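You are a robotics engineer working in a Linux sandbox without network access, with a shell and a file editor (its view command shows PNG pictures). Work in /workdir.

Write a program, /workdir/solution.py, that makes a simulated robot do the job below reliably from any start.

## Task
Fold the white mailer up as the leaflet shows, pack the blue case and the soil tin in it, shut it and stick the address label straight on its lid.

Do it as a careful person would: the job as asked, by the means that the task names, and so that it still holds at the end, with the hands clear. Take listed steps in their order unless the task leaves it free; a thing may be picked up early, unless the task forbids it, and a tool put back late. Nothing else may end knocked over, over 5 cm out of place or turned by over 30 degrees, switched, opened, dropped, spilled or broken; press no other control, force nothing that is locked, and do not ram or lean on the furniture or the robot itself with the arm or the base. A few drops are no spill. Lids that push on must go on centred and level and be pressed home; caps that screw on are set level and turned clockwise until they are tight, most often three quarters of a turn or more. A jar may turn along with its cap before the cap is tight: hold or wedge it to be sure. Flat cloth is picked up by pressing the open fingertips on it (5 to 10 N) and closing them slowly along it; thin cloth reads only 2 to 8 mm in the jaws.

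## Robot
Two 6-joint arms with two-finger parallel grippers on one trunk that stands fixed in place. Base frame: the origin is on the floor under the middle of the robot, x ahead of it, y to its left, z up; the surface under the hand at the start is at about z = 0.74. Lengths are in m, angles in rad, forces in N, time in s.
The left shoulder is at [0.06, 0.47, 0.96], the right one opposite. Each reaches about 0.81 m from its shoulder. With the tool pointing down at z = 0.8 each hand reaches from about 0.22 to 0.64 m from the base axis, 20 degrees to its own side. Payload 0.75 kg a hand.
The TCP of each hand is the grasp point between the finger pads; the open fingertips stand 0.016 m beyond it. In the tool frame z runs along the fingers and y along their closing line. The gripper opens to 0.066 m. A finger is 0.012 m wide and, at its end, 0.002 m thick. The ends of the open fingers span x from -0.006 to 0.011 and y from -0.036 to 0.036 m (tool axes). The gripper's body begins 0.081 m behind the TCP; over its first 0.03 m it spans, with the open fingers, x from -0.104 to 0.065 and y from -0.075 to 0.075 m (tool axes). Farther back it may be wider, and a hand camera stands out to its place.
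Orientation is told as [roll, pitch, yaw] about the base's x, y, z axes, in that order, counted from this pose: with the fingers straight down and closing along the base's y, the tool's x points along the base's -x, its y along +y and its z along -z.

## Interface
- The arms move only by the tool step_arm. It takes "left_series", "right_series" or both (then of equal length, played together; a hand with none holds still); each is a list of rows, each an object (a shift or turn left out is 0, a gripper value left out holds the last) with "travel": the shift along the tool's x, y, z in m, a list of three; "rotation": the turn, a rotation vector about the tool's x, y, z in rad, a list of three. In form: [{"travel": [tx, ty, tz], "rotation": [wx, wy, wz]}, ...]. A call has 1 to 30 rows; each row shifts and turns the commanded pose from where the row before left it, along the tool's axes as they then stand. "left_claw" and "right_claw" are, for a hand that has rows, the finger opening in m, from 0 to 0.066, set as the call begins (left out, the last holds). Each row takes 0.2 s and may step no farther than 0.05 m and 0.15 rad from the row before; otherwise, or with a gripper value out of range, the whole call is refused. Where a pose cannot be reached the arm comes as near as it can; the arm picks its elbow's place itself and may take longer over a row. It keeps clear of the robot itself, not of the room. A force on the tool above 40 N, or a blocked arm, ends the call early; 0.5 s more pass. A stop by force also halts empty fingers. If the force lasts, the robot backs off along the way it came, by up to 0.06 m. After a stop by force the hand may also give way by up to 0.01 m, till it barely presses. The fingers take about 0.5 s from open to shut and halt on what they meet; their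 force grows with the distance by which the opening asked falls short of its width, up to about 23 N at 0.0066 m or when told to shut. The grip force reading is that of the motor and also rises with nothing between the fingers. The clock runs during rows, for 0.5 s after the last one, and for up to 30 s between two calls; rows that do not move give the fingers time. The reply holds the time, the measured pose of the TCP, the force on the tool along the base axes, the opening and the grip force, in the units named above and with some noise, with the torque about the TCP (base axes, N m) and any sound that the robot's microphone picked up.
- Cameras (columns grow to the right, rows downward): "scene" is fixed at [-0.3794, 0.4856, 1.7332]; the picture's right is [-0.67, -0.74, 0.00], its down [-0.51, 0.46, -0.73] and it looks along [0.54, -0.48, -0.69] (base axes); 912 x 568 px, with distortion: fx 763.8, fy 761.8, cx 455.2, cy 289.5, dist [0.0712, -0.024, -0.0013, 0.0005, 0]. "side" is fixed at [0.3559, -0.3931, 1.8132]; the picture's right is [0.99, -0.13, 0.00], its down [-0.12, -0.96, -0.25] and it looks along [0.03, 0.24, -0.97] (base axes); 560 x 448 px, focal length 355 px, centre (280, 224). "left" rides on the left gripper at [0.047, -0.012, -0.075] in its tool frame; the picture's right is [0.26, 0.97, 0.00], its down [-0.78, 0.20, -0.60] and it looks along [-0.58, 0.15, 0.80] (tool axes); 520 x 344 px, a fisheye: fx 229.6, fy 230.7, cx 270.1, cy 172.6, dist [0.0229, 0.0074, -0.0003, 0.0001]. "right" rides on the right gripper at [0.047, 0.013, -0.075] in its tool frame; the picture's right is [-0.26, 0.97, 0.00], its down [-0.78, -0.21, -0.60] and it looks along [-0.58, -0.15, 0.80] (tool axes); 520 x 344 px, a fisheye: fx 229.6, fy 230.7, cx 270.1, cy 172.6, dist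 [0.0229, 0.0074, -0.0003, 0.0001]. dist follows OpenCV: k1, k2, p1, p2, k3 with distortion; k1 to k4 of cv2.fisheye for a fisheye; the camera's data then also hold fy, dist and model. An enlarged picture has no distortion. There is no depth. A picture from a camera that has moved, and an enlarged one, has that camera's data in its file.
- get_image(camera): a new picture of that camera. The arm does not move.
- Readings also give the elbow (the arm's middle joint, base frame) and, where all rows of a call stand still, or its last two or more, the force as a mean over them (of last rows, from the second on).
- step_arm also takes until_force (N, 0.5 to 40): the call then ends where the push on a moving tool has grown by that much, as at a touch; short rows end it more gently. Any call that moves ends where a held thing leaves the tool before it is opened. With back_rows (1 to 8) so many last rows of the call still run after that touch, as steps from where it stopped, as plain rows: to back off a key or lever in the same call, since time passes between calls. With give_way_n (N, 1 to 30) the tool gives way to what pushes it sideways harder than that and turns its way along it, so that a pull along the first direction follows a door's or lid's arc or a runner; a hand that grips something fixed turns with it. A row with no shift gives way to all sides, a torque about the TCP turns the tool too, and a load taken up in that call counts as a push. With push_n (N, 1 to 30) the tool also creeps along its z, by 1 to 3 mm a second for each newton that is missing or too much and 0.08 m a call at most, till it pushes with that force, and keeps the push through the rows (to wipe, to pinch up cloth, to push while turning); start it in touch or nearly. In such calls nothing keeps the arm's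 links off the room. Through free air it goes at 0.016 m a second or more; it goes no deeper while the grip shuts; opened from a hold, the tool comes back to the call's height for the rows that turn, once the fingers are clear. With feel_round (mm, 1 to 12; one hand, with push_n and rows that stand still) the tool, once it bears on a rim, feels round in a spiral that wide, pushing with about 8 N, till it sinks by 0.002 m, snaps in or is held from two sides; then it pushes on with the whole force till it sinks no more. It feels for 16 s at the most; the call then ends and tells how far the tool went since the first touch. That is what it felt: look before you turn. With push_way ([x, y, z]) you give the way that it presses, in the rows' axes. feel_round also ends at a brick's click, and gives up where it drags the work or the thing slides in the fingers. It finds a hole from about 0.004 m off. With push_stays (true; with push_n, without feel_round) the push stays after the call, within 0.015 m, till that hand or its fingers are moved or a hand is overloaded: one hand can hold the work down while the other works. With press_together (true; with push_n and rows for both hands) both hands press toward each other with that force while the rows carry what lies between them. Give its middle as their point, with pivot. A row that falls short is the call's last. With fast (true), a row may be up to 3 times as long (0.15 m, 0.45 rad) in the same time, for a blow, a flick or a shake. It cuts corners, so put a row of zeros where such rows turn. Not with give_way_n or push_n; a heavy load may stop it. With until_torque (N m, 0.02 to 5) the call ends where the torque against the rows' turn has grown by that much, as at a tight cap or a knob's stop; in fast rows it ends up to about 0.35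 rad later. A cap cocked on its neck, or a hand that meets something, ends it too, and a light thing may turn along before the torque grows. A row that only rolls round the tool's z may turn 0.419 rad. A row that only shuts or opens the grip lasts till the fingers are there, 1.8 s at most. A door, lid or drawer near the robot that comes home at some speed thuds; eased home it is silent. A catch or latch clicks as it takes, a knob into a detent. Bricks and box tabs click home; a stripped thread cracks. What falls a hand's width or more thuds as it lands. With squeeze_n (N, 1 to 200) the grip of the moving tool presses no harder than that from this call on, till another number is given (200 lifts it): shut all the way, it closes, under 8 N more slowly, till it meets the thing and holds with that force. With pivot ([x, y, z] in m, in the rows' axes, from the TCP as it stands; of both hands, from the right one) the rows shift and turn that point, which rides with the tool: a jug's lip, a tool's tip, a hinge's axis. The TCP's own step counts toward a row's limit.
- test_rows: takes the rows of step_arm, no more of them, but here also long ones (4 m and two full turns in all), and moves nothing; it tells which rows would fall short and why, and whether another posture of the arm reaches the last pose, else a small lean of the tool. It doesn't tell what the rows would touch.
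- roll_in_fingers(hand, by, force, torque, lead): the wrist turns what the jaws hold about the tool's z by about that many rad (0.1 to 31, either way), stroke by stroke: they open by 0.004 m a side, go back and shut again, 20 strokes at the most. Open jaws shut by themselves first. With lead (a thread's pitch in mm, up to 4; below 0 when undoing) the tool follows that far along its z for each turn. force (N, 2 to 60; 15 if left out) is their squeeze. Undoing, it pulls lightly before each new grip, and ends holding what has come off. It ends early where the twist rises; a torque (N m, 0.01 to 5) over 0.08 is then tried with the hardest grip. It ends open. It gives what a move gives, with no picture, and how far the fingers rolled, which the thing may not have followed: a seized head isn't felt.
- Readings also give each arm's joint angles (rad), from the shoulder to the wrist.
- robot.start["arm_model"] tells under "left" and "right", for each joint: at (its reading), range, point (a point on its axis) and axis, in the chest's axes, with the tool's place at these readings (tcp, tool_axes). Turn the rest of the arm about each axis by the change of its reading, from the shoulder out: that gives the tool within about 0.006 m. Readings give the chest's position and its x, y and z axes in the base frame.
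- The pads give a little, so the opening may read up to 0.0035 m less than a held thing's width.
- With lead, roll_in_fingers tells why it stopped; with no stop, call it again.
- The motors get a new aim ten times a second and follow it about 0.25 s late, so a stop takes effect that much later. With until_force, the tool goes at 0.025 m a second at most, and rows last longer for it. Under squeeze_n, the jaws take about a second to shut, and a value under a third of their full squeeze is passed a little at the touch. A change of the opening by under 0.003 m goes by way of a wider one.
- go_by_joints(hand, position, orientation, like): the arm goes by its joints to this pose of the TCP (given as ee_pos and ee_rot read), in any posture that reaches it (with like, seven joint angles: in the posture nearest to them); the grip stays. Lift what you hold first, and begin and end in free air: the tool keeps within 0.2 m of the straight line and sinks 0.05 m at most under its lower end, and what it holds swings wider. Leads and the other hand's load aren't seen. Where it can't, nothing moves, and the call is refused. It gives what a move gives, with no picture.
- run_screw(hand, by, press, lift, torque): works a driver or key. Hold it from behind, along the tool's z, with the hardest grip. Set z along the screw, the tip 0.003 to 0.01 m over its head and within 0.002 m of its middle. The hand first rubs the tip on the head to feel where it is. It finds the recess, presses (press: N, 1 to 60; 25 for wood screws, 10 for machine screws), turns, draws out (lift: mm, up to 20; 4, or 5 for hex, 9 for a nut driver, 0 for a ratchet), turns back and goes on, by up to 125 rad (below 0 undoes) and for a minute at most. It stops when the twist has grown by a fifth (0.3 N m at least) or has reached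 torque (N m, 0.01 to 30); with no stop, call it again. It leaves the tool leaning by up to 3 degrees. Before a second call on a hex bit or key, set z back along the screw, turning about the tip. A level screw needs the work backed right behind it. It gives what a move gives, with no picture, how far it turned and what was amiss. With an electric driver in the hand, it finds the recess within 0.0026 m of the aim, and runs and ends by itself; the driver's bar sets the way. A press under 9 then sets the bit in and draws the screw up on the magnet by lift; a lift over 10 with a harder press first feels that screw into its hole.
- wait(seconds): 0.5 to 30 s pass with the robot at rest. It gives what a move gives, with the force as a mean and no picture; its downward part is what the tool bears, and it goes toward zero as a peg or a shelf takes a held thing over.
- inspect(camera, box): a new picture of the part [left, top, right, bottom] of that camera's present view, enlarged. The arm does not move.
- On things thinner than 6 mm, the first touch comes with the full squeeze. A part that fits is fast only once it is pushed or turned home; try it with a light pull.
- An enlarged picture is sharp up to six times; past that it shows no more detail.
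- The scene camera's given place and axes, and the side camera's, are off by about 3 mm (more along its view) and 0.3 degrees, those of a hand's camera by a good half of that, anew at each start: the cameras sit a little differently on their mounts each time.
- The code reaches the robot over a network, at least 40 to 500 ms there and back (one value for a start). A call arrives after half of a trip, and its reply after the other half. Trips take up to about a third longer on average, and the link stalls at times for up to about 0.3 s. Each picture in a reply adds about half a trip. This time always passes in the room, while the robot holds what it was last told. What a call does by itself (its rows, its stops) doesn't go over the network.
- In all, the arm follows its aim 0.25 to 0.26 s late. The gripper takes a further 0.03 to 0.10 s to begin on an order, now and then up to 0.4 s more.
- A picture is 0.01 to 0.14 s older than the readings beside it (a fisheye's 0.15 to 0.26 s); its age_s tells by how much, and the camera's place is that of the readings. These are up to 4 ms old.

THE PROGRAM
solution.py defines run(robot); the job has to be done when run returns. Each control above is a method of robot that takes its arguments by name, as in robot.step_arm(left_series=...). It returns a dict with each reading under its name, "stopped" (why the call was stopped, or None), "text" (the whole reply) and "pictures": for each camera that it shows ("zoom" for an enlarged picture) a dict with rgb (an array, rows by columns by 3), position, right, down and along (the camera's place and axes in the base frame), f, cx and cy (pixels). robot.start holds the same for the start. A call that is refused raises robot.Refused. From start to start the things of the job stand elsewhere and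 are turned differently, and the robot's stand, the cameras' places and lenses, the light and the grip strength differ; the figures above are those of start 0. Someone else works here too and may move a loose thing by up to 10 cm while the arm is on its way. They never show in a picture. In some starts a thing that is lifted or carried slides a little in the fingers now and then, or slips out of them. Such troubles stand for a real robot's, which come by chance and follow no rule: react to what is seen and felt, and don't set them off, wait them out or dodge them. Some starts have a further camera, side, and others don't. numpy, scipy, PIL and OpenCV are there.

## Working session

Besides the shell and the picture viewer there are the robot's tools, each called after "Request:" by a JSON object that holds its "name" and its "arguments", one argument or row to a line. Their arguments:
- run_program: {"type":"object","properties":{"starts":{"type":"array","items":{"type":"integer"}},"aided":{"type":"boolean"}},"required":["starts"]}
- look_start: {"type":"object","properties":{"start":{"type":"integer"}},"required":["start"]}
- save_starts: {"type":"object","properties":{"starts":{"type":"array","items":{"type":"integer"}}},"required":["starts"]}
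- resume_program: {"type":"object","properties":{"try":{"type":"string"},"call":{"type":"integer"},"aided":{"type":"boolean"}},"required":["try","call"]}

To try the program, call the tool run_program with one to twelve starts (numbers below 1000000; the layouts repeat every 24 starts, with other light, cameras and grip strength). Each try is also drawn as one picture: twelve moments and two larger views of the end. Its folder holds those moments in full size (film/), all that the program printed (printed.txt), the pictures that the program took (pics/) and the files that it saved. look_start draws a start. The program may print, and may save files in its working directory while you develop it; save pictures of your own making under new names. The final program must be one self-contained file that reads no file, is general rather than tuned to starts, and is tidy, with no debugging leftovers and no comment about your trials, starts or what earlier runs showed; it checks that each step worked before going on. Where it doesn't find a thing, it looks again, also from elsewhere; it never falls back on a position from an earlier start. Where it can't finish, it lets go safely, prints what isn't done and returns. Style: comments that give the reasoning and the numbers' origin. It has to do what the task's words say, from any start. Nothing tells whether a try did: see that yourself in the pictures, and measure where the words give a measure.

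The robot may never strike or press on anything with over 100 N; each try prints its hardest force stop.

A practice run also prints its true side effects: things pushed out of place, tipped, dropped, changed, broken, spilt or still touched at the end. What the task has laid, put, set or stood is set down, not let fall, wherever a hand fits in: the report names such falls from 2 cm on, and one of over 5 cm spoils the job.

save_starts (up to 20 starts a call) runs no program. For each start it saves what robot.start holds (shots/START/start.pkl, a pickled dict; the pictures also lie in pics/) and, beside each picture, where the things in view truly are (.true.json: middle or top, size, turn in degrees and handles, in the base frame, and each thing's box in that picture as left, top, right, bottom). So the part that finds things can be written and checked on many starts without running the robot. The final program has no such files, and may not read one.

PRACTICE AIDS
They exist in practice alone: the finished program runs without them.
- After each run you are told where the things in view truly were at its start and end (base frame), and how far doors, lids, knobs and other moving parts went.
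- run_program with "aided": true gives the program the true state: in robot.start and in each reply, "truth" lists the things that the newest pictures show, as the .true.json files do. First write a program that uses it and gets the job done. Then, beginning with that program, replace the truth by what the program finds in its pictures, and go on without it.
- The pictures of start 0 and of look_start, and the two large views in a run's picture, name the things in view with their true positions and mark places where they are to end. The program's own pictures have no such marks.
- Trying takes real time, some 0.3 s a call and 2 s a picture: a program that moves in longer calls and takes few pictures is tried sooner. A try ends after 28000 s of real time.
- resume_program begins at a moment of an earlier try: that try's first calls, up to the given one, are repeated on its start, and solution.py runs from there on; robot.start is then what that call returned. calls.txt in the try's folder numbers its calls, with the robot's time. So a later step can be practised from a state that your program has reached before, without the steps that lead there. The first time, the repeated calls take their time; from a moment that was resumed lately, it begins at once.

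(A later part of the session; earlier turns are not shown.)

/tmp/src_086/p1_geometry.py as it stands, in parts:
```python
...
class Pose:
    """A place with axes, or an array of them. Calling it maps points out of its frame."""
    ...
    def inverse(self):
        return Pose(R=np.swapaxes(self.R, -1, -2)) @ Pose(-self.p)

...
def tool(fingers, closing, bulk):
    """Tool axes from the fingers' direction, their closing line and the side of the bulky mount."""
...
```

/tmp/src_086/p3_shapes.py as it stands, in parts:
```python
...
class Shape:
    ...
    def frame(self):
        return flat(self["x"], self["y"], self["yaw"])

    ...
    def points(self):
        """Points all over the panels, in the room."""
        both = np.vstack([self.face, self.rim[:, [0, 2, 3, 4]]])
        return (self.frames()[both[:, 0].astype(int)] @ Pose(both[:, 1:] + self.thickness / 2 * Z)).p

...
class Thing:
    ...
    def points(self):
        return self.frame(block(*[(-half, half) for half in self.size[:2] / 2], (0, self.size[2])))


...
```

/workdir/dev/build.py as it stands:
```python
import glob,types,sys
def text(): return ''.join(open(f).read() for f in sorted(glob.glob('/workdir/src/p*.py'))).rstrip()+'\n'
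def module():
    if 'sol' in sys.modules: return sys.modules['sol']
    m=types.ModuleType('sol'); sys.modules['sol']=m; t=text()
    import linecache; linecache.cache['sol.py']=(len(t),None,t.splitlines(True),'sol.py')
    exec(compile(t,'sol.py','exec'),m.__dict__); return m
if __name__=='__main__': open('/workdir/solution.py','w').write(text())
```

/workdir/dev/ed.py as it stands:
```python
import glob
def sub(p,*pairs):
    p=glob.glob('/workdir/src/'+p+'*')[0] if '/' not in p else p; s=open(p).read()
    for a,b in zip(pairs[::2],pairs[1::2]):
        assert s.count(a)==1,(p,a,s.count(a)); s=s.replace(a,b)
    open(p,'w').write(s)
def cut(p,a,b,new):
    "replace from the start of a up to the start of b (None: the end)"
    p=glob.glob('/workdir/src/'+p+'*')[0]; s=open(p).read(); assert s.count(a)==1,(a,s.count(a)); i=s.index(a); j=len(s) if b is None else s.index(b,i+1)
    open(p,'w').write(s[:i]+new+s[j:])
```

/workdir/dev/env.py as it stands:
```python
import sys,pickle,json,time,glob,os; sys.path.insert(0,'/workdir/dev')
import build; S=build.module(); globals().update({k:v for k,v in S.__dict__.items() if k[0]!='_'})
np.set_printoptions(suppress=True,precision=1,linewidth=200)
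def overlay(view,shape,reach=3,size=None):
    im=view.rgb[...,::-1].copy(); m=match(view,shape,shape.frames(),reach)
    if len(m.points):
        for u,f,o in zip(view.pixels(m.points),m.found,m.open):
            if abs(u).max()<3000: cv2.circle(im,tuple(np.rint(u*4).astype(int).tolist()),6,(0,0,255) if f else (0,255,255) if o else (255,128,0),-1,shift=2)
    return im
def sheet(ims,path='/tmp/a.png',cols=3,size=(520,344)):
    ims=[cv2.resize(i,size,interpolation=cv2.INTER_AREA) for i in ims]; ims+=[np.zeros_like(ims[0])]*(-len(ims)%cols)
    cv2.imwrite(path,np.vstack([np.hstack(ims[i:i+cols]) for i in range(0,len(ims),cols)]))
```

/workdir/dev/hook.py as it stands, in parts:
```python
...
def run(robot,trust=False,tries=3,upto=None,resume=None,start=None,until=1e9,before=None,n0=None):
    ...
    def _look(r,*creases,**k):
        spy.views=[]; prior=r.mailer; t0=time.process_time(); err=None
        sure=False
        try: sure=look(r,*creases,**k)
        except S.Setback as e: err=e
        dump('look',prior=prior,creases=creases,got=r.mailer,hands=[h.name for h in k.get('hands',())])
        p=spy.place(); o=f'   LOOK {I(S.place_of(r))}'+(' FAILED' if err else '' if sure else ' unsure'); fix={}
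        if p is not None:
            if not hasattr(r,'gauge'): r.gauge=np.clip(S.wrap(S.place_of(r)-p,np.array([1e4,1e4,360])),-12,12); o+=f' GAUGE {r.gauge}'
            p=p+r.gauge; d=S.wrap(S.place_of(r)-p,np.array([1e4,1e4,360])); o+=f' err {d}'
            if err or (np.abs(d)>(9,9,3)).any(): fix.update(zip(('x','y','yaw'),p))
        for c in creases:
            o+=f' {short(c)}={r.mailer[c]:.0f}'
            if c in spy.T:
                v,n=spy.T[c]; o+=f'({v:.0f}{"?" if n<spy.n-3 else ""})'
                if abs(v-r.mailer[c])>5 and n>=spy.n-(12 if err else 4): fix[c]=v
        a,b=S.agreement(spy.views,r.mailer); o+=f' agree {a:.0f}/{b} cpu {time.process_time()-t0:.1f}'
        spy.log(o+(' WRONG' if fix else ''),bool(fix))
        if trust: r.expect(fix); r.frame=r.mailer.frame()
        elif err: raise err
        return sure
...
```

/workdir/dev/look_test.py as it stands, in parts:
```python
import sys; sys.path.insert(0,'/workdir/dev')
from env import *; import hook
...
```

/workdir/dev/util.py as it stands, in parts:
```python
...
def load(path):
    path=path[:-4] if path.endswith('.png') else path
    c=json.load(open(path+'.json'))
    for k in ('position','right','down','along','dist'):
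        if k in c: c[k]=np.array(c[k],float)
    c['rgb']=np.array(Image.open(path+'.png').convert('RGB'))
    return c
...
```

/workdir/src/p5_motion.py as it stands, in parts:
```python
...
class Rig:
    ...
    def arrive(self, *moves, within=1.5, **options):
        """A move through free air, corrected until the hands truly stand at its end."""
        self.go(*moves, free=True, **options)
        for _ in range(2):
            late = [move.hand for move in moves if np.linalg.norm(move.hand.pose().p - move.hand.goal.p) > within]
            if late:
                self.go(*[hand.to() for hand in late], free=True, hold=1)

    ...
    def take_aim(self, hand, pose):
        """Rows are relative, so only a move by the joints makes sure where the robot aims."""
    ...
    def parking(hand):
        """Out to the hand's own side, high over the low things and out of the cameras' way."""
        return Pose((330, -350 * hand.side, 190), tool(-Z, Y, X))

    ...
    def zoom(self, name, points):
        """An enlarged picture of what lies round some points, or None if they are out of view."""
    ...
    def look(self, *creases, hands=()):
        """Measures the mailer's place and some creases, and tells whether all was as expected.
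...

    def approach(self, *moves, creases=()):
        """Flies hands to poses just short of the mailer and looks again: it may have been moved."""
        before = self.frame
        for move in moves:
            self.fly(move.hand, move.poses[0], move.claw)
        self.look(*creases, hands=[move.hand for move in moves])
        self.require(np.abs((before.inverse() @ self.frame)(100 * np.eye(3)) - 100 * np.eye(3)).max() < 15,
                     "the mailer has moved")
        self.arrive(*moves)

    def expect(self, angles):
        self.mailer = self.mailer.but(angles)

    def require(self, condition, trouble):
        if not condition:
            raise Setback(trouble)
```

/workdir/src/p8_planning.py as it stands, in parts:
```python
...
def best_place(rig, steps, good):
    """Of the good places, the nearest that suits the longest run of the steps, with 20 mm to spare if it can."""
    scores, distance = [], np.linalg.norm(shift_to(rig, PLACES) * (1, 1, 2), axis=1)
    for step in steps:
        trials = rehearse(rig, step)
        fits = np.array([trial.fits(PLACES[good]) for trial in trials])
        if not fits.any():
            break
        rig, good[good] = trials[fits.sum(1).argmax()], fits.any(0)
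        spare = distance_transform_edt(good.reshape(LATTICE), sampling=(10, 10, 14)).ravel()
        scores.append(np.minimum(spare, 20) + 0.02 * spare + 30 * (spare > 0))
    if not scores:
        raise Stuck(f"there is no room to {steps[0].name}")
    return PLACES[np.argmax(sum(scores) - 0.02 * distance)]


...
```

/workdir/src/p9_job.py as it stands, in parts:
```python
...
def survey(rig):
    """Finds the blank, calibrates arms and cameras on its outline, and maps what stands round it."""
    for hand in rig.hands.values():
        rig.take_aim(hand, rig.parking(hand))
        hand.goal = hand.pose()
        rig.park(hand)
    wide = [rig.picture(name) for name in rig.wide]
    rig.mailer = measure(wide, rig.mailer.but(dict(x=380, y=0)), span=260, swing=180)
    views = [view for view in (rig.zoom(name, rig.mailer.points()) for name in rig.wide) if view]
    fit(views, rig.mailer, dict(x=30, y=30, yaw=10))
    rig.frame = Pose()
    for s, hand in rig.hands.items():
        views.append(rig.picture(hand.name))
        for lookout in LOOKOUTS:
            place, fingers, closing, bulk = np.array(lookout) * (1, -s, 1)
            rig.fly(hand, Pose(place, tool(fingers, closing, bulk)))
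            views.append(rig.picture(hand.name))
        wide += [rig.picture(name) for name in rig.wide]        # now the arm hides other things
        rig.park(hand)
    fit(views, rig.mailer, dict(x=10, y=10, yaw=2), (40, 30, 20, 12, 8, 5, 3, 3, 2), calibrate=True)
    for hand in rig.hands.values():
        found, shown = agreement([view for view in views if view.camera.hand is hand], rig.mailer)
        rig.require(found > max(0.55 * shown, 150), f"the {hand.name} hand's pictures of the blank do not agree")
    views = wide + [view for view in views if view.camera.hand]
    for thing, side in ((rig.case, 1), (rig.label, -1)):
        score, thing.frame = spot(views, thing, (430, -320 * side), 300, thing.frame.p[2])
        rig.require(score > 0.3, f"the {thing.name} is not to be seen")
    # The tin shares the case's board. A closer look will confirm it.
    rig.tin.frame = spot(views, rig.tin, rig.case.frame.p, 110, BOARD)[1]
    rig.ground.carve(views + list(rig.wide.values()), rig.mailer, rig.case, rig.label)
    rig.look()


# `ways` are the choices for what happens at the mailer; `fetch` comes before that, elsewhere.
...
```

```bash
cd /workdir; cat > /tmp/e6.py <<'E'
import sys; sys.path.insert(0,'/workdir/dev')
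from ed import *
sub('p8',' + 30 * (spare > 0))',')','np.argmax(sum(scores) - 0.02 * distance)','np.argmax(10 * (scores[0] > 0) * len(scores) + sum(scores) - 0.02 * distance)')
E
python /tmp/e6.py; for f in $(grep -l "has moved" runs/*/trace.txt); do echo $f; grep -B8 "has moved" $f | grep -v "get_image\|inspect" | cut -c1-170 | tail -4; done; python - <<'E'
import glob,pickle,json,numpy as np,sys
sys.path.insert(0,'/workdir/dev'); import hook
# shoves: loose things that moved between the survey and their first find
for d in sorted(glob.glob('/workdir/runs/08[1-7]*')):
    cks=sorted(glob.glob(d+'/ck*.pkl'),key=lambda f:int(f.split('ck')[-1][:-4]))
    if not cks: continue
    pos={}
    for f in cks:
        try: r,T,th=pickle.load(open(f,'rb'))
        except Exception as e: break
        for n in('blue case','soil tin','address label','label feeder','outgoing samples board'):
            if n in th:
                c=np.round(1e3*np.array(th[n]['centre'])).astype(int)
                if n not in pos or np.abs(pos[n][-1]-c).max()>4: pos.setdefault(n,[]).append(c)
    print(d[-12:],{n:[tuple(map(int,x)) for x in v[:3]] for n,v in pos.items() if len(v)>1 and v[1][2]==v[0][2]})
E
```

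```text
runs/079_start8/trace.txt
327 t488 roll_first:1242>raise_back:1175 |l -74 21 31 e 8 -1 -4 F -4 -2 9 g1.8 || box 320 -45 -90 lBE=92
328 t489 roll:1197>approach:972>fly:888 |r 198 -13 85 e 0 0 0 F 0 -3 1 g49.8 |l -74 21 31 e 8 -1 -4 F -4 -2 9 g1.8 ||
   LOOK 328 -45 -90 err [ 8.5 -0.  -0. ] agree 175/214 cpu 0.3
   SETBACK the mailer has moved
runs/084_start14/trace.txt
218 t329 lift:1057 |l -42 -85 43 e 0 0 0 F 0 0 -2 g66.0 ||
219 t330 prise:1095>approach:1006>fly:923 |l -43 -88 41 e -1 0 -1 F 4 3 -3 g66.0 ||
   LOOK 428 -44 -93 unsure err [-0.5 -0.6 -0.1] agree 176/237 cpu 0.8
   SETBACK the mailer has moved
runs/084_start20/trace.txt
217 t363 lift:1057 |l -43 -83 42 e -1 2 -1 F 0 -1 -2 g66.1 ||
218 t365 prise:1095>approach:1006>fly:923 |l -42 -88 40 e 0 0 -1 F 3 2 -2 g66.1 ||
   LOOK 400 -8 -83 err [ 0.5  0.6 -0.3] agree 232/239 cpu 0.3
   SETBACK the mailer has moved
runs/084_start3/trace.txt
222 t334 lift:1057 |l -44 -86 43 e -2 -1 0 F 0 0 -2 g65.9 ||
223 t336 prise:1095>approach:1006>fly:923 |l -42 -87 42 e 0 1 1 F 4 2 -1 g65.9 ||
   LOOK 391 -4 -84 unsure err [-1.   0.7 -0.1] agree 187/224 cpu 1.1
   SETBACK the mailer has moved
runs/084_start6/trace.txt
224 t329 lift:1057 |r 41 -85 44 e -1 0 0 F 0 0 -2 g66.0 ||
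225 t330 prise:1095>approach:1006>fly:923 |r 42 -88 41 e 0 0 -1 F -2 4 -2 g66.0 ||
   LOOK 393 22 -66 unsure err [ 0.4 -0.7 -0. ] agree 270/288 cpu 0.8
   SETBACK the mailer has moved
s/081_start1 {}
/081_start13 {}
/081_start16 {}
s/081_start6 {}
/082_start14 {}
/083_start14 {}
/083_start20 {}
s/083_start3 {}
s/083_start6 {}
/084_start14 {}
/084_start20 {}
s/084_start3 {'blue case': [(560, -356, 757), (570, -351, 757)]}
s/084_start6 {}
s/085_start0 {}
/085_start13 {}
/085_start14 {}
s/085_start3 {}
/086_start10 {}
/086_start12 {}
/086_start17 {}
s/086_start2 {}
/087_start12 {}
/087_start16 {}
/087_start17 {}
s/087_start2 {}
```

```bash
cd /workdir; cat > /tmp/e7.py <<'E'
import sys; sys.path.insert(0,'/workdir/dev')
from ed import *
cut('p5','    def approach(self, *moves, creases=()):','    def expect(self, angles):','''    def look_again(self, within, *creases, hands=()):
        """Someone may have moved the mailer while the arms were on their way."""
        before, marks = self.frame, 100 * np.eye(3)
        self.look(*creases, hands=hands)
        self.require(np.abs(self.frame(marks) - before(marks)).max() < within, "the mailer has moved")

    def approach(self, *moves, creases=()):
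        """Flies hands to poses just short of the mailer, and follows a small shift of it."""
        for move in moves:
            self.fly(move.hand, move.poses[0], move.claw)
        self.look_again(15, *creases, hands=[move.hand for move in moves])
        self.arrive(*moves)

''')
sub('p9','''    for hand in rig.hands.values():
        rig.take_aim(hand, rig.parking(hand))
''','''    for camera in rig.cameras.values():
        camera.error[:] = 0
    for hand in rig.hands.values():
        hand.offset[:] = 0
        rig.take_aim(hand, rig.parking(hand))
''','''    views = [view for view in (rig.zoom(name, rig.mailer.points()) for name in rig.wide) if view]
    fit(views, rig.mailer, dict(x=30, y=30, yaw=10))
    rig.frame = Pose()
''','''    rig.look()
    views = [view for view in (rig.zoom(name, rig.mailer.points()) for name in rig.wide) if view]
''','rig.fly(hand, Pose(place, tool(fingers, closing, bulk)))','rig.fly(hand, rig.frame.inverse() @ Pose(place, tool(fingers, closing, bulk)))',
'''    fit(views, rig.mailer, dict(x=10, y=10, yaw=2)''','''    rig.look_again(4)
    fit(views, rig.mailer, dict(x=10, y=10, yaw=2)''')
sub('/workdir/dev/hook.py',"if p is not None:\n            if not hasattr(r,'gauge')","if p is not None and r.hands[1].offset.any():\n            if not hasattr(r,'gauge')")
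E
python /tmp/e7.py; sed -n '/^def survey/,/^# `ways`/p' src/p9*.py; export OMP_NUM_THREADS=1 OPENBLAS_NUM_THREADS=1; (for k in "1 7 11 19" "15 21 22 23"; do timeout 400 python dev/plan_test.py $k > /tmp/pu_${k// /_}.txt 2>&1 & done; wait); cat /tmp/pu_*.txt
```

```text
def survey(rig):
    """Finds the blank, calibrates arms and cameras on its outline, and maps what stands round it."""
    for camera in rig.cameras.values():
        camera.error[:] = 0
    for hand in rig.hands.values():
        hand.offset[:] = 0
        rig.take_aim(hand, rig.parking(hand))
        hand.goal = hand.pose()
        rig.park(hand)
    wide = [rig.picture(name) for name in rig.wide]
    rig.mailer = measure(wide, rig.mailer.but(dict(x=380, y=0)), span=260, swing=180)
    rig.look()
    views = [view for view in (rig.zoom(name, rig.mailer.points()) for name in rig.wide) if view]
    for s, hand in rig.hands.items():
        views.append(rig.picture(hand.name))
        for lookout in LOOKOUTS:
            place, fingers, closing, bulk = np.array(lookout) * (1, -s, 1)
            rig.fly(hand, rig.frame.inverse() @ Pose(place, tool(fingers, closing, bulk)))
            views.append(rig.picture(hand.name))
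        wide += [rig.picture(name) for name in rig.wide]        # now the arm hides other things
        rig.park(hand)
    rig.look_again(4)
    fit(views, rig.mailer, dict(x=10, y=10, yaw=2), (40, 30, 20, 12, 8, 5, 3, 3, 2), calibrate=True)
    for hand in rig.hands.values():
        found, shown = agreement([view for view in views if view.camera.hand is hand], rig.mailer)
        rig.require(found > max(0.55 * shown, 150), f"the {hand.name} hand's pictures of the blank do not agree")
    views = wide + [view for view in views if view.camera.hand]
    for thing, side in ((rig.case, 1), (rig.label, -1)):
        score, thing.frame = spot(views, thing, (430, -320 * side), 300, thing.frame.p[2])
        rig.require(score > 0.3, f"the {thing.name} is not to be seen")
    # The tin shares the case's board. A closer look will confirm it.
    rig.tin.frame = spot(views, rig.tin, rig.case.frame.p, 110, BOARD)[1]
    rig.ground.carve(views + list(rig.wide.values()), rig.mailer, rig.case, rig.label)
    rig.look()


# `ways` are the choices for what happens at the mailer; `fetch` comes before that, elsewhere.
15: [391 154 -76] |0 r(143,0)l(-143,0)>[330 10 -80] r(143,0)l(-143,0)>[320 0 -90] |6 rG93>[380 -10 -90] w10 |11 lG-89>[390 20 -90] 35s
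21: [364 9 -115] |0 r(143,0)l(-143,0)>[320 0 -90] |6 rG93>[380 -10 -90] w10 |11 lG-89>[410 20 -90] 34s
22: [337 -50 -67] |0 r(143,0)l(-143,0)>[320 -40 -80] r(143,0)l(-143,0)>[320 -10 -80] |6 rG93>[380 -10 -90] w10 |11 lG-89>[390 20 -90] 29s
23: [322 -27 -114] |0 r(143,0)l(-143,0)>[330 -10 -70] |6 rG93>[350 -30 -80] rG93>[370 -10 -100] |10 |11 rG89>[380 -90 -90] |15 rG89>[390 0 -90] 42s
1: [341 -37 -111] |3 rG93>[360 30 -130] rG93>[350 40 -130] |8 rG93>[370 20 -130] rG93>[390 0 -110] rG93>[410 10 -90] |10 |11 rG89>[430 -40 -80] |17 r(89,0)l(-89,0)>[340 0 -90] 33s
7: [323 -4 -65] |0 r(143,0)l(-143,0)>[320 0 -90] |6 rG93>[380 -10 -90] w10 |11 lG-89>[390 20 -90] 35s
11: [365 -39 -108] |0 r(143,0)l(-143,0)>[350 -30 -90] r(143,0)l(-143,0)>[320 0 -90] |6 rG93>[380 -20 -90] w10 |11 lG-89>[390 20 -90] 35s
19: [366 -39 -83] |0 r(143,0)l(-143,0)>[350 -30 -80] r(143,0)l(-143,0)>[320 0 -90] |6 rG93>[360 0 -100] |7 |11 rG89>[420 -10 -80] 32s
```

```bash
cd /workdir; python -c "print([k%24 for k in (121,245,378,527)])"; timeout 200 python dev/mock.py 23 | tail -5
```

```text
[1, 5, 18, 23]
       shut:1610 left body-card 9
376 t829 pics 115 stick the label on [390.   0. -90.]
395 t871 pics 122 wipe the label down [390.   0. -90.]
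432 t954 pics 126 square the walls again [390.   0. -90.]
443 990.7000000000007 130 {}
```

Request:
{"name": "run_program", "arguments": {
  "starts": [121,245,378,527],
  "aided": true
}}

```text
start 121: the program ran to its end; ended at 1253 s after 712 calls; force stops 1, the hardest at 40 N; side effects: none; picture: runs/088_start121/film.png
truly, at the start (base frame, m): white mailer middle [0.341, -0.037, 0.741], turned -111.0 degrees; blue case middle [0.585, -0.363, 0.757], turned -108.0 degrees; white mailer inside top [0.345, -0.038, 0.743], turned -111.0 degrees; soil tin middle [0.51, -0.339, 0.757], turned -108.0 degrees; address label middle [0.329, 0.293, 0.815], turned -81.0 degrees; white mailer left outer wall middle [0.384, 0.078, 0.741], turned to -0.0 degrees (shut 90.0, open 0.0); white mailer left front ear middle [0.301, 0.102, 0.741], turned to -0.0 degrees (shut 90.0, open 0.0); white mailer left wall top middle [0.396, 0.108, 0.741], turned to 0.0 degrees (shut 90.0, open 0.0); white mailer right lid wing middle [0.469, -0.196, 0.741], turned to 0.0 degrees (shut 90.0, open 0.0); white mailer left inner wall middle [0.407, 0.138, 0.741], turned to 0.0 degrees (shut 90.0, open 0.0); white mailer right back ear middle [0.381, -0.176, 0.741], turned to 0.0 degrees (shut 90.0, open 0.0); outgoing samples board middle [0.539, -0.348, 0.744], turned -108.0 degrees; white mailer front wall middle [0.259, -0.006, 0.741], turned to 0.0 degrees (shut 90.0, open 0.0); white mailer left back ear middle [0.463, 0.041, 0.741], turned to 0.0 degrees (shut 90.0, open 0.0); white mailer back wall middle [0.423, -0.068, 0.741], turned to -0.0 degrees (shut 90.0, open 0.0); white mailer right inner wall middle [0.275, -0.212, 0.741], turned to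 0.0 degrees (shut 90.0, open 0.0)
truly, at the end (base frame, m): white mailer middle [0.354, -0.002, 0.741], turned -89.0 degrees; blue case middle [0.343, -0.004, 0.752], turned -89.0 degrees; white mailer inside top [0.358, -0.002, 0.743], turned -89.0 degrees; soil tin middle [0.386, -0.027, 0.752], turned -76.0 degrees; address label middle [0.357, 0.001, 0.799], turned -88.0 degrees; label feeder middle [0.369, 0.299, 0.777], turned -81.0 degrees; outgoing samples board middle [0.539, -0.348, 0.744], turned -108.0 degrees; white mailer left wall top middle [0.352, 0.088, 0.8], turned to 86.4 degrees (shut 90.0, open 0.0); white mailer right wall top middle [0.356, -0.092, 0.8], turned to 86.7 degrees (shut 90.0, open 0.0); white mailer left outer wall middle [0.352, 0.091, 0.771], turned to 89.5 degrees (shut 90.0, open 0.0); white mailer right outer wall middle [0.356, -0.096, 0.771], turned to 89.5 degrees (shut 90.0, open 0.0); white mailer right front ear middle [0.323, -0.093, 0.769], turned to 89.5 degrees (shut 90.0, open 0.0); white mailer left front ear middle [0.32, 0.087, 0.769], turned to 89.5 degrees (shut 90.0, open 0.0); white mailer left inner wall middle [0.352, 0.084, 0.771], turned to 92.9 degrees (shut 90.0, open 0.0); white mailer left back ear middle [0.386, 0.089, 0.77], turned to 89.5 degrees (shut 90.0, open 0.0); white mailer right inner wall middle [0.355, -0.088, 0.771], turned to 92.6 degrees (shut 90.0, open 0.0)
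truly, parts that move: white mailer left outer wall turns from 90 (shut) to 0 (open) degrees: -0 at the start, -0.2 to 90.8 on the way, 89.5 at the end; white mailer left front ear turns from 90 (shut) to 0 (open) degrees: -0 at the start, -13.4 to 150.2 on the way, 89.5 at the end; white mailer left wall top turns from 90 (shut) to 0 (open) degrees: 0 at the start, 0 to 92.4 on the way, 86.4 at the end; white mailer right lid wing turns from 90 (shut) to 0 (open) degrees: 0 at the start, -4 to 172 on the way, 103.1 at the end; white mailer left inner wall turns from 90 (shut) to 0 (open) degrees: 0 at the start, 0 to 109.6 on the way, 92.9 at the end; white mailer right back ear turns from 90 (shut) to 0 (open) degrees: 0 at the start, 0 to 168.1 on the way, 89.5 at the end; white mailer front wall turns from 90 (shut) to 0 (open) degrees: 0 at the start, 0 to 141.2 on the way, 91.3 at the end; white mailer left back ear turns from 90 (shut) to 0 (open) degrees: 0 at the start, 0 to 166.3 on the way, 89.5 at the end
Trying again to lift the front wall: stopped in row 5 (left hand): the force on the tool passed its limit at 40 N (the readings are from after the stop); the commanded pose is now the measured one.
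== 210 t337 lift the front wall #2
END calls 712 t 1253 pics 188 lO=90 lFE=90 lR=86 rW=103 lI=93 rBE=90 FW=91 lBE=90 BW=89 rI=93 rR=87 rO=90 rFE=90 L=93 T=86 lW=102

start 245: the program ran to its end; ended at 999 s after 657 calls; force stops 0; side effects: none; picture: runs/088_start245/film.png
truly, at the start (base frame, m): white mailer middle [0.269, -0.142, 0.741], turned -84.0 degrees; blue case middle [0.432, -0.366, 0.757], turned 40.0 degrees; white mailer inside top [0.273, -0.142, 0.743], turned -84.0 degrees; soil tin middle [0.483, -0.426, 0.757], turned 40.0 degrees; address label middle [0.299, 0.265, 0.815], turned -96.0 degrees; white mailer left back ear middle [0.343, -0.017, 0.741], turned to 0.0 degrees (shut 90.0, open 0.0); white mailer left lid wing middle [0.432, -0.021, 0.741], turned to 0.0 degrees (shut 90.0, open 0.0); white mailer left wall top middle [0.252, 0.012, 0.741], turned to 0.0 degrees (shut 90.0, open 0.0); white mailer left outer wall middle [0.256, -0.02, 0.741], turned to -0.0 degrees (shut 90.0, open 0.0); white mailer left inner wall middle [0.249, 0.043, 0.741], turned to 0.0 degrees (shut 90.0, open 0.0); white mailer back wall middle [0.356, -0.133, 0.741], turned to -0.0 degrees (shut 90.0, open 0.0); white mailer lid middle [0.442, -0.123, 0.741], turned to -0.0 degrees (shut 90.0, open 0.0); outgoing samples board middle [0.463, -0.403, 0.744], turned 40.0 degrees; white mailer left front ear middle [0.17, -0.036, 0.741], turned to -0.0 degrees (shut 90.0, open 0.0); label feeder middle [0.34, 0.261, 0.777], turned -96.0 degrees; white mailer right inner wall middle [0.289, -0.328, 0.741], turned to 0.0 degrees (shut 90.0, open 0.0)
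truly, at the end (base frame, m): white mailer middle [0.419, 0.015, 0.741], turned -93.0 degrees; blue case middle [0.404, 0.017, 0.752], turned 82.0 degrees; white mailer inside top [0.423, 0.015, 0.743], turned -93.0 degrees; soil tin middle [0.441, -0.007, 0.752], turned 82.0 degrees; address label middle [0.299, 0.265, 0.815], turned -96.0 degrees; white mailer right lid wing middle [0.424, -0.063, 0.824], turned to 103.1 degrees (shut 90.0, open 0.0); white mailer left lid wing middle [0.43, 0.092, 0.824], turned to 102.2 degrees (shut 90.0, open 0.0); label feeder middle [0.34, 0.261, 0.777], turned -96.0 degrees; white mailer right wall top middle [0.415, -0.075, 0.8], turned to 80.4 degrees (shut 90.0, open 0.0); white mailer left wall top middle [0.423, 0.105, 0.8], turned to 79.9 degrees (shut 90.0, open 0.0); white mailer right outer wall middle [0.415, -0.079, 0.771], turned to 89.5 degrees (shut 90.0, open 0.0); white mailer left outer wall middle [0.423, 0.108, 0.771], turned to 89.5 degrees (shut 90.0, open 0.0); white mailer right back ear middle [0.451, -0.077, 0.772], turned to 89.5 degrees (shut 90.0, open 0.0); white mailer right inner wall middle [0.415, -0.072, 0.772], turned to 98.8 degrees (shut 90.0, open 0.0); white mailer left front ear middle [0.387, 0.106, 0.772], turned to 89.5 degrees (shut 90.0, open 0.0); white mailer left inner wall middle [0.423, 0.101, 0.772], turned to 99.2 degrees (shut 90.0, open 0.0)
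truly, parts that move: white mailer left back ear turns from 90 (shut) to 0 (open) degrees: 0 at the start, 0 to 167.3 on the way, 89.5 at the end; white mailer left lid wing turns from 90 (shut) to 0 (open) degrees: 0 at the start, -2.3 to 172 on the way, 102.2 at the end; white mailer left wall top turns from 90 (shut) to 0 (open) degrees: 0 at the start, 0 to 92.2 on the way, 79.9 at the end; white mailer left outer wall turns from 90 (shut) to 0 (open) degrees: -0 at the start, -0.1 to 90.6 on the way, 89.5 at the end; white mailer left inner wall turns from 90 (shut) to 0 (open) degrees: 0 at the start, 0 to 110.7 on the way, 99.2 at the end; white mailer back wall turns from 90 (shut) to 0 (open) degrees: -0 at the start, -0.2 to 86 on the way, 83.6 at the end; white mailer lid turns from 90 (shut) to 0 (open) degrees: -0 at the start, -2.2 to 99.6 on the way, 53.7 at the end; white mailer left front ear turns from 90 (shut) to 0 (open) degrees: -0 at the start, -8.3 to 149.5 on the way, 89.5 at the end
   LOOK 418 20 -100 err [-0.1  0.5  0.1] rO=83(90) lO=89(90) agree 189/224 cpu 0.5 WRONG
   LOOK 427 23 -104 unsure err [ 9.4  3.6 -4.7] agree 32/50 cpu 0.7 WRONG
== 429 t634 pack the case #2
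== 601 t912 shut the lid #2
== 628 t954 shut the lid #3
== 657 t999 shut the lid #4
HALT at shut the lid
END calls 657 t 999 pics 187 lBE=90 lW=102 lR=80 lO=90 lI=99 BW=84 L=54 lFE=90 rI=99 rR=80 rO=90 rBE=90 rFE=90 rW=103 FW=84

start 378: the program ran to its end; ended at 1165 s after 714 calls; force stops 0; side effects: none; picture: runs/088_start378/film.png
truly, at the start (base frame, m): white mailer middle [0.365, -0.123, 0.741], turned -95.0 degrees; blue case middle [0.63, -0.351, 0.757], turned -78.0 degrees; white mailer inside top [0.369, -0.123, 0.743], turned -95.0 degrees; soil tin middle [0.554, -0.367, 0.757], turned -78.0 degrees; address label middle [0.343, 0.224, 0.815], turned -56.0 degrees; white mailer left wall top middle [0.379, 0.031, 0.741], turned to 0.0 degrees (shut 90.0, open 0.0); white mailer left inner wall middle [0.382, 0.063, 0.741], turned to 0.0 degrees (shut 90.0, open 0.0); white mailer left outer wall middle [0.376, -0.001, 0.741], turned to -0.0 degrees (shut 90.0, open 0.0); white mailer left front ear middle [0.289, 0.0, 0.741], turned to -0.0 degrees (shut 90.0, open 0.0); white mailer left back ear middle [0.462, -0.015, 0.741], turned to 0.0 degrees (shut 90.0, open 0.0); white mailer front wall middle [0.278, -0.115, 0.741], turned to 0.0 degrees (shut 90.0, open 0.0); label feeder middle [0.377, 0.246, 0.777], turned -56.0 degrees; white mailer right outer wall middle [0.355, -0.245, 0.741], turned to -0.0 degrees (shut 90.0, open 0.0); white mailer right wall top middle [0.352, -0.277, 0.741], turned to 0.0 degrees (shut 90.0, open 0.0); white mailer right inner wall middle [0.349, -0.309, 0.741], turned to 0.0 degrees (shut 90.0, open 0.0); white mailer back wall middle [0.453, -0.131, 0.741], turned to -0.0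 degrees (shut 90.0, open 0.0)
truly, at the end (base frame, m): white mailer middle [0.342, -0.043, 0.741], turned -92.0 degrees; blue case middle [0.325, -0.042, 0.752], turned -92.0 degrees; white mailer inside top [0.346, -0.043, 0.743], turned -92.0 degrees; soil tin middle [0.366, -0.067, 0.752], turned -48.0 degrees; address label middle [0.346, -0.04, 0.799], turned -92.0 degrees; label feeder middle [0.377, 0.246, 0.777], turned -56.0 degrees; white mailer right wall top middle [0.34, -0.134, 0.799], turned to 94.1 degrees (shut 90.0, open 0.0); white mailer right outer wall middle [0.34, -0.137, 0.771], turned to 89.5 degrees (shut 90.0, open 0.0); white mailer right back ear middle [0.373, -0.134, 0.77], turned to 89.5 degrees (shut 90.0, open 0.0); white mailer right inner wall middle [0.34, -0.13, 0.771], turned to 85.2 degrees (shut 90.0, open 0.0); white mailer right front ear middle [0.307, -0.133, 0.769], turned to 89.5 degrees (shut 90.0, open 0.0); white mailer right lid wing middle [0.342, -0.121, 0.776], turned to 103.0 degrees (shut 90.0, open 0.0); outgoing samples board middle [0.583, -0.361, 0.744], turned -78.0 degrees; white mailer left wall top middle [0.344, 0.047, 0.8], turned to 84.4 degrees (shut 90.0, open 0.0); white mailer lid middle [0.344, -0.043, 0.797], turned to 92.9 degrees (shut 90.0, open 0.0); white mailer left outer wall middle [0.345, 0.05, 0.771], turned to 89.5 degrees (shut 90.0, open 0.0)
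truly, parts that move: white mailer left wall top turns from 90 (shut) to 0 (open) degrees: 0 at the start, 0 to 94.6 on the way, 84.4 at the end; white mailer left inner wall turns from 90 (shut) to 0 (open) degrees: 0 at the start, 0 to 110.7 on the way, 94.9 at the end; white mailer left outer wall turns from 90 (shut) to 0 (open) degrees: -0 at the start, -0.2 to 90.5 on the way, 89.5 at the end; white mailer left front ear turns from 90 (shut) to 0 (open) degrees: -0 at the start, -10.8 to 149.4 on the way, 89.5 at the end; white mailer left back ear turns from 90 (shut) to 0 (open) degrees: 0 at the start, 0 to 170 on the way, 89.5 at the end; white mailer front wall turns from 90 (shut) to 0 (open) degrees: 0 at the start, 0 to 139.9 on the way, 91.3 at the end; white mailer right outer wall turns from 90 (shut) to 0 (open) degrees: -0 at the start, -0.1 to 90.6 on the way, 89.5 at the end; white mailer right wall top turns from 90 (shut) to 0 (open) degrees: 0 at the start, -0.1 to 94.2 on the way, 94.1 at the end
Trying again to lift the right side wall: the edge slipped from the fingertip.
== 75 t120 lift the right side wall #2
Trying again to lift the right side wall: the edge slipped from the fingertip.
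== 91 t141 lift the right side wall #3
   LOOK 428 16 -92 err [-1.5  1.6  0.1] L=92(98) agree 159/181 cpu 0.4 WRONG
END calls 714 t 1165 pics 195 lR=84 lI=95 lO=90 lFE=90 lBE=90 FW=91 rO=90 rR=94 rI=85 BW=89 rFE=90 rBE=90 rW=103 L=93 lW=102 T=86

start 527: the program ran to its end; ended at 1195 s after 701 calls; force stops 0; side effects: none; picture: runs/088_start527/film.png
truly, at the start (base frame, m): white mailer middle [0.322, -0.027, 0.741], turned -114.0 degrees; blue case middle [0.395, -0.43, 0.757], turned -140.0 degrees; white mailer inside top [0.326, -0.028, 0.743], turned -114.0 degrees; soil tin middle [0.345, -0.37, 0.757], turned -140.0 degrees; address label middle [0.321, 0.286, 0.815], turned -75.0 degrees; white mailer left outer wall middle [0.371, 0.086, 0.741], turned to -0.0 degrees (shut 90.0, open 0.0); white mailer left wall top middle [0.384, 0.115, 0.741], turned to 0.0 degrees (shut 90.0, open 0.0); white mailer left front ear middle [0.289, 0.114, 0.741], turned to -0.0 degrees (shut 90.0, open 0.0); white mailer left back ear middle [0.448, 0.045, 0.741], turned to 0.0 degrees (shut 90.0, open 0.0); white mailer left inner wall middle [0.396, 0.145, 0.741], turned to 0.0 degrees (shut 90.0, open 0.0); white mailer front wall middle [0.241, 0.008, 0.741], turned to 0.0 degrees (shut 90.0, open 0.0); white mailer back wall middle [0.403, -0.062, 0.741], turned to -0.0 degrees (shut 90.0, open 0.0); outgoing samples board middle [0.365, -0.393, 0.744], turned -140.0 degrees; white mailer left lid wing middle [0.524, -0.002, 0.741], turned to 0.0 degrees (shut 90.0, open 0.0); white mailer lid middle [0.482, -0.096, 0.741], turned to -0.0 degrees (shut 90.0, open 0.0); white mailer right outer wall middle [0.273, -0.139, 0.741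], turned to -0.0 degrees (shut 90.0, open 0.0)
truly, at the end (base frame, m): white mailer middle [0.342, -0.014, 0.741], turned -86.0 degrees; white mailer inside top [0.346, -0.014, 0.743], turned -86.0 degrees; soil tin middle [0.371, -0.037, 0.752], turned -92.0 degrees; address label middle [0.338, -0.014, 0.799], turned -87.0 degrees; label feeder middle [0.36, 0.296, 0.777], turned -75.0 degrees; outgoing samples board middle [0.365, -0.393, 0.744], turned -140.0 degrees; white mailer right wall top middle [0.348, -0.104, 0.8], turned to 83.0 degrees (shut 90.0, open 0.0); white mailer right outer wall middle [0.349, -0.107, 0.771], turned to 89.6 degrees (shut 90.0, open 0.0); white mailer right front ear middle [0.316, -0.106, 0.769], turned to 89.5 degrees (shut 90.0, open 0.0); white mailer right inner wall middle [0.348, -0.1, 0.772], turned to 96.2 degrees (shut 90.0, open 0.0); white mailer left wall top middle [0.335, 0.076, 0.8], turned to 83.0 degrees (shut 90.0, open 0.0); white mailer right back ear middle [0.381, -0.101, 0.77], turned to 89.5 degrees (shut 90.0, open 0.0); white mailer right lid wing middle [0.349, -0.091, 0.777], turned to 103.1 degrees (shut 90.0, open 0.0); white mailer left outer wall middle [0.335, 0.079, 0.771], turned to 89.6 degrees (shut 90.0, open 0.0); white mailer left back ear middle [0.368, 0.078, 0.77], turned to 89.5 degrees (shut 90.0, open 0.0); white mailer left inner wall middle [0.336, 0.072, 0.772], turned to 96.2 degrees (shut 90.0, open 0.0)
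truly, parts that move: white mailer left outer wall turns from 90 (shut) to 0 (open) degrees: -0 at the start, -0.2 to 91.3 on the way, 89.6 at the end; white mailer left wall top turns from 90 (shut) to 0 (open) degrees: 0 at the start, -0.3 to 89 on the way, 83 at the end; white mailer left front ear turns from 90 (shut) to 0 (open) degrees: -0 at the start, -6.2 to 150.6 on the way, 89.5 at the end; white mailer left back ear turns from 90 (shut) to 0 (open) degrees: 0 at the start, 0 to 163.7 on the way, 89.5 at the end; white mailer left inner wall turns from 90 (shut) to 0 (open) degrees: 0 at the start, 0 to 111 on the way, 96.2 at the end; white mailer front wall turns from 90 (shut) to 0 (open) degrees: 0 at the start, 0 to 137.7 on the way, 91.3 at the end; white mailer back wall turns from 90 (shut) to 0 (open) degrees: -0 at the start, -0.3 to 89.3 on the way, 89.3 at the end; white mailer left lid wing turns from 90 (shut) to 0 (open) degrees: 0 at the start, -4.3 to 172 on the way, 102.4 at the end
END calls 701 t 1195 pics 197 lO=90 lR=83 lFE=90 lBE=90 lI=96 FW=91 BW=89 lW=102 L=93 rO=90 rI=96 rBE=90 rW=103 rR=83 rFE=90 T=86
```

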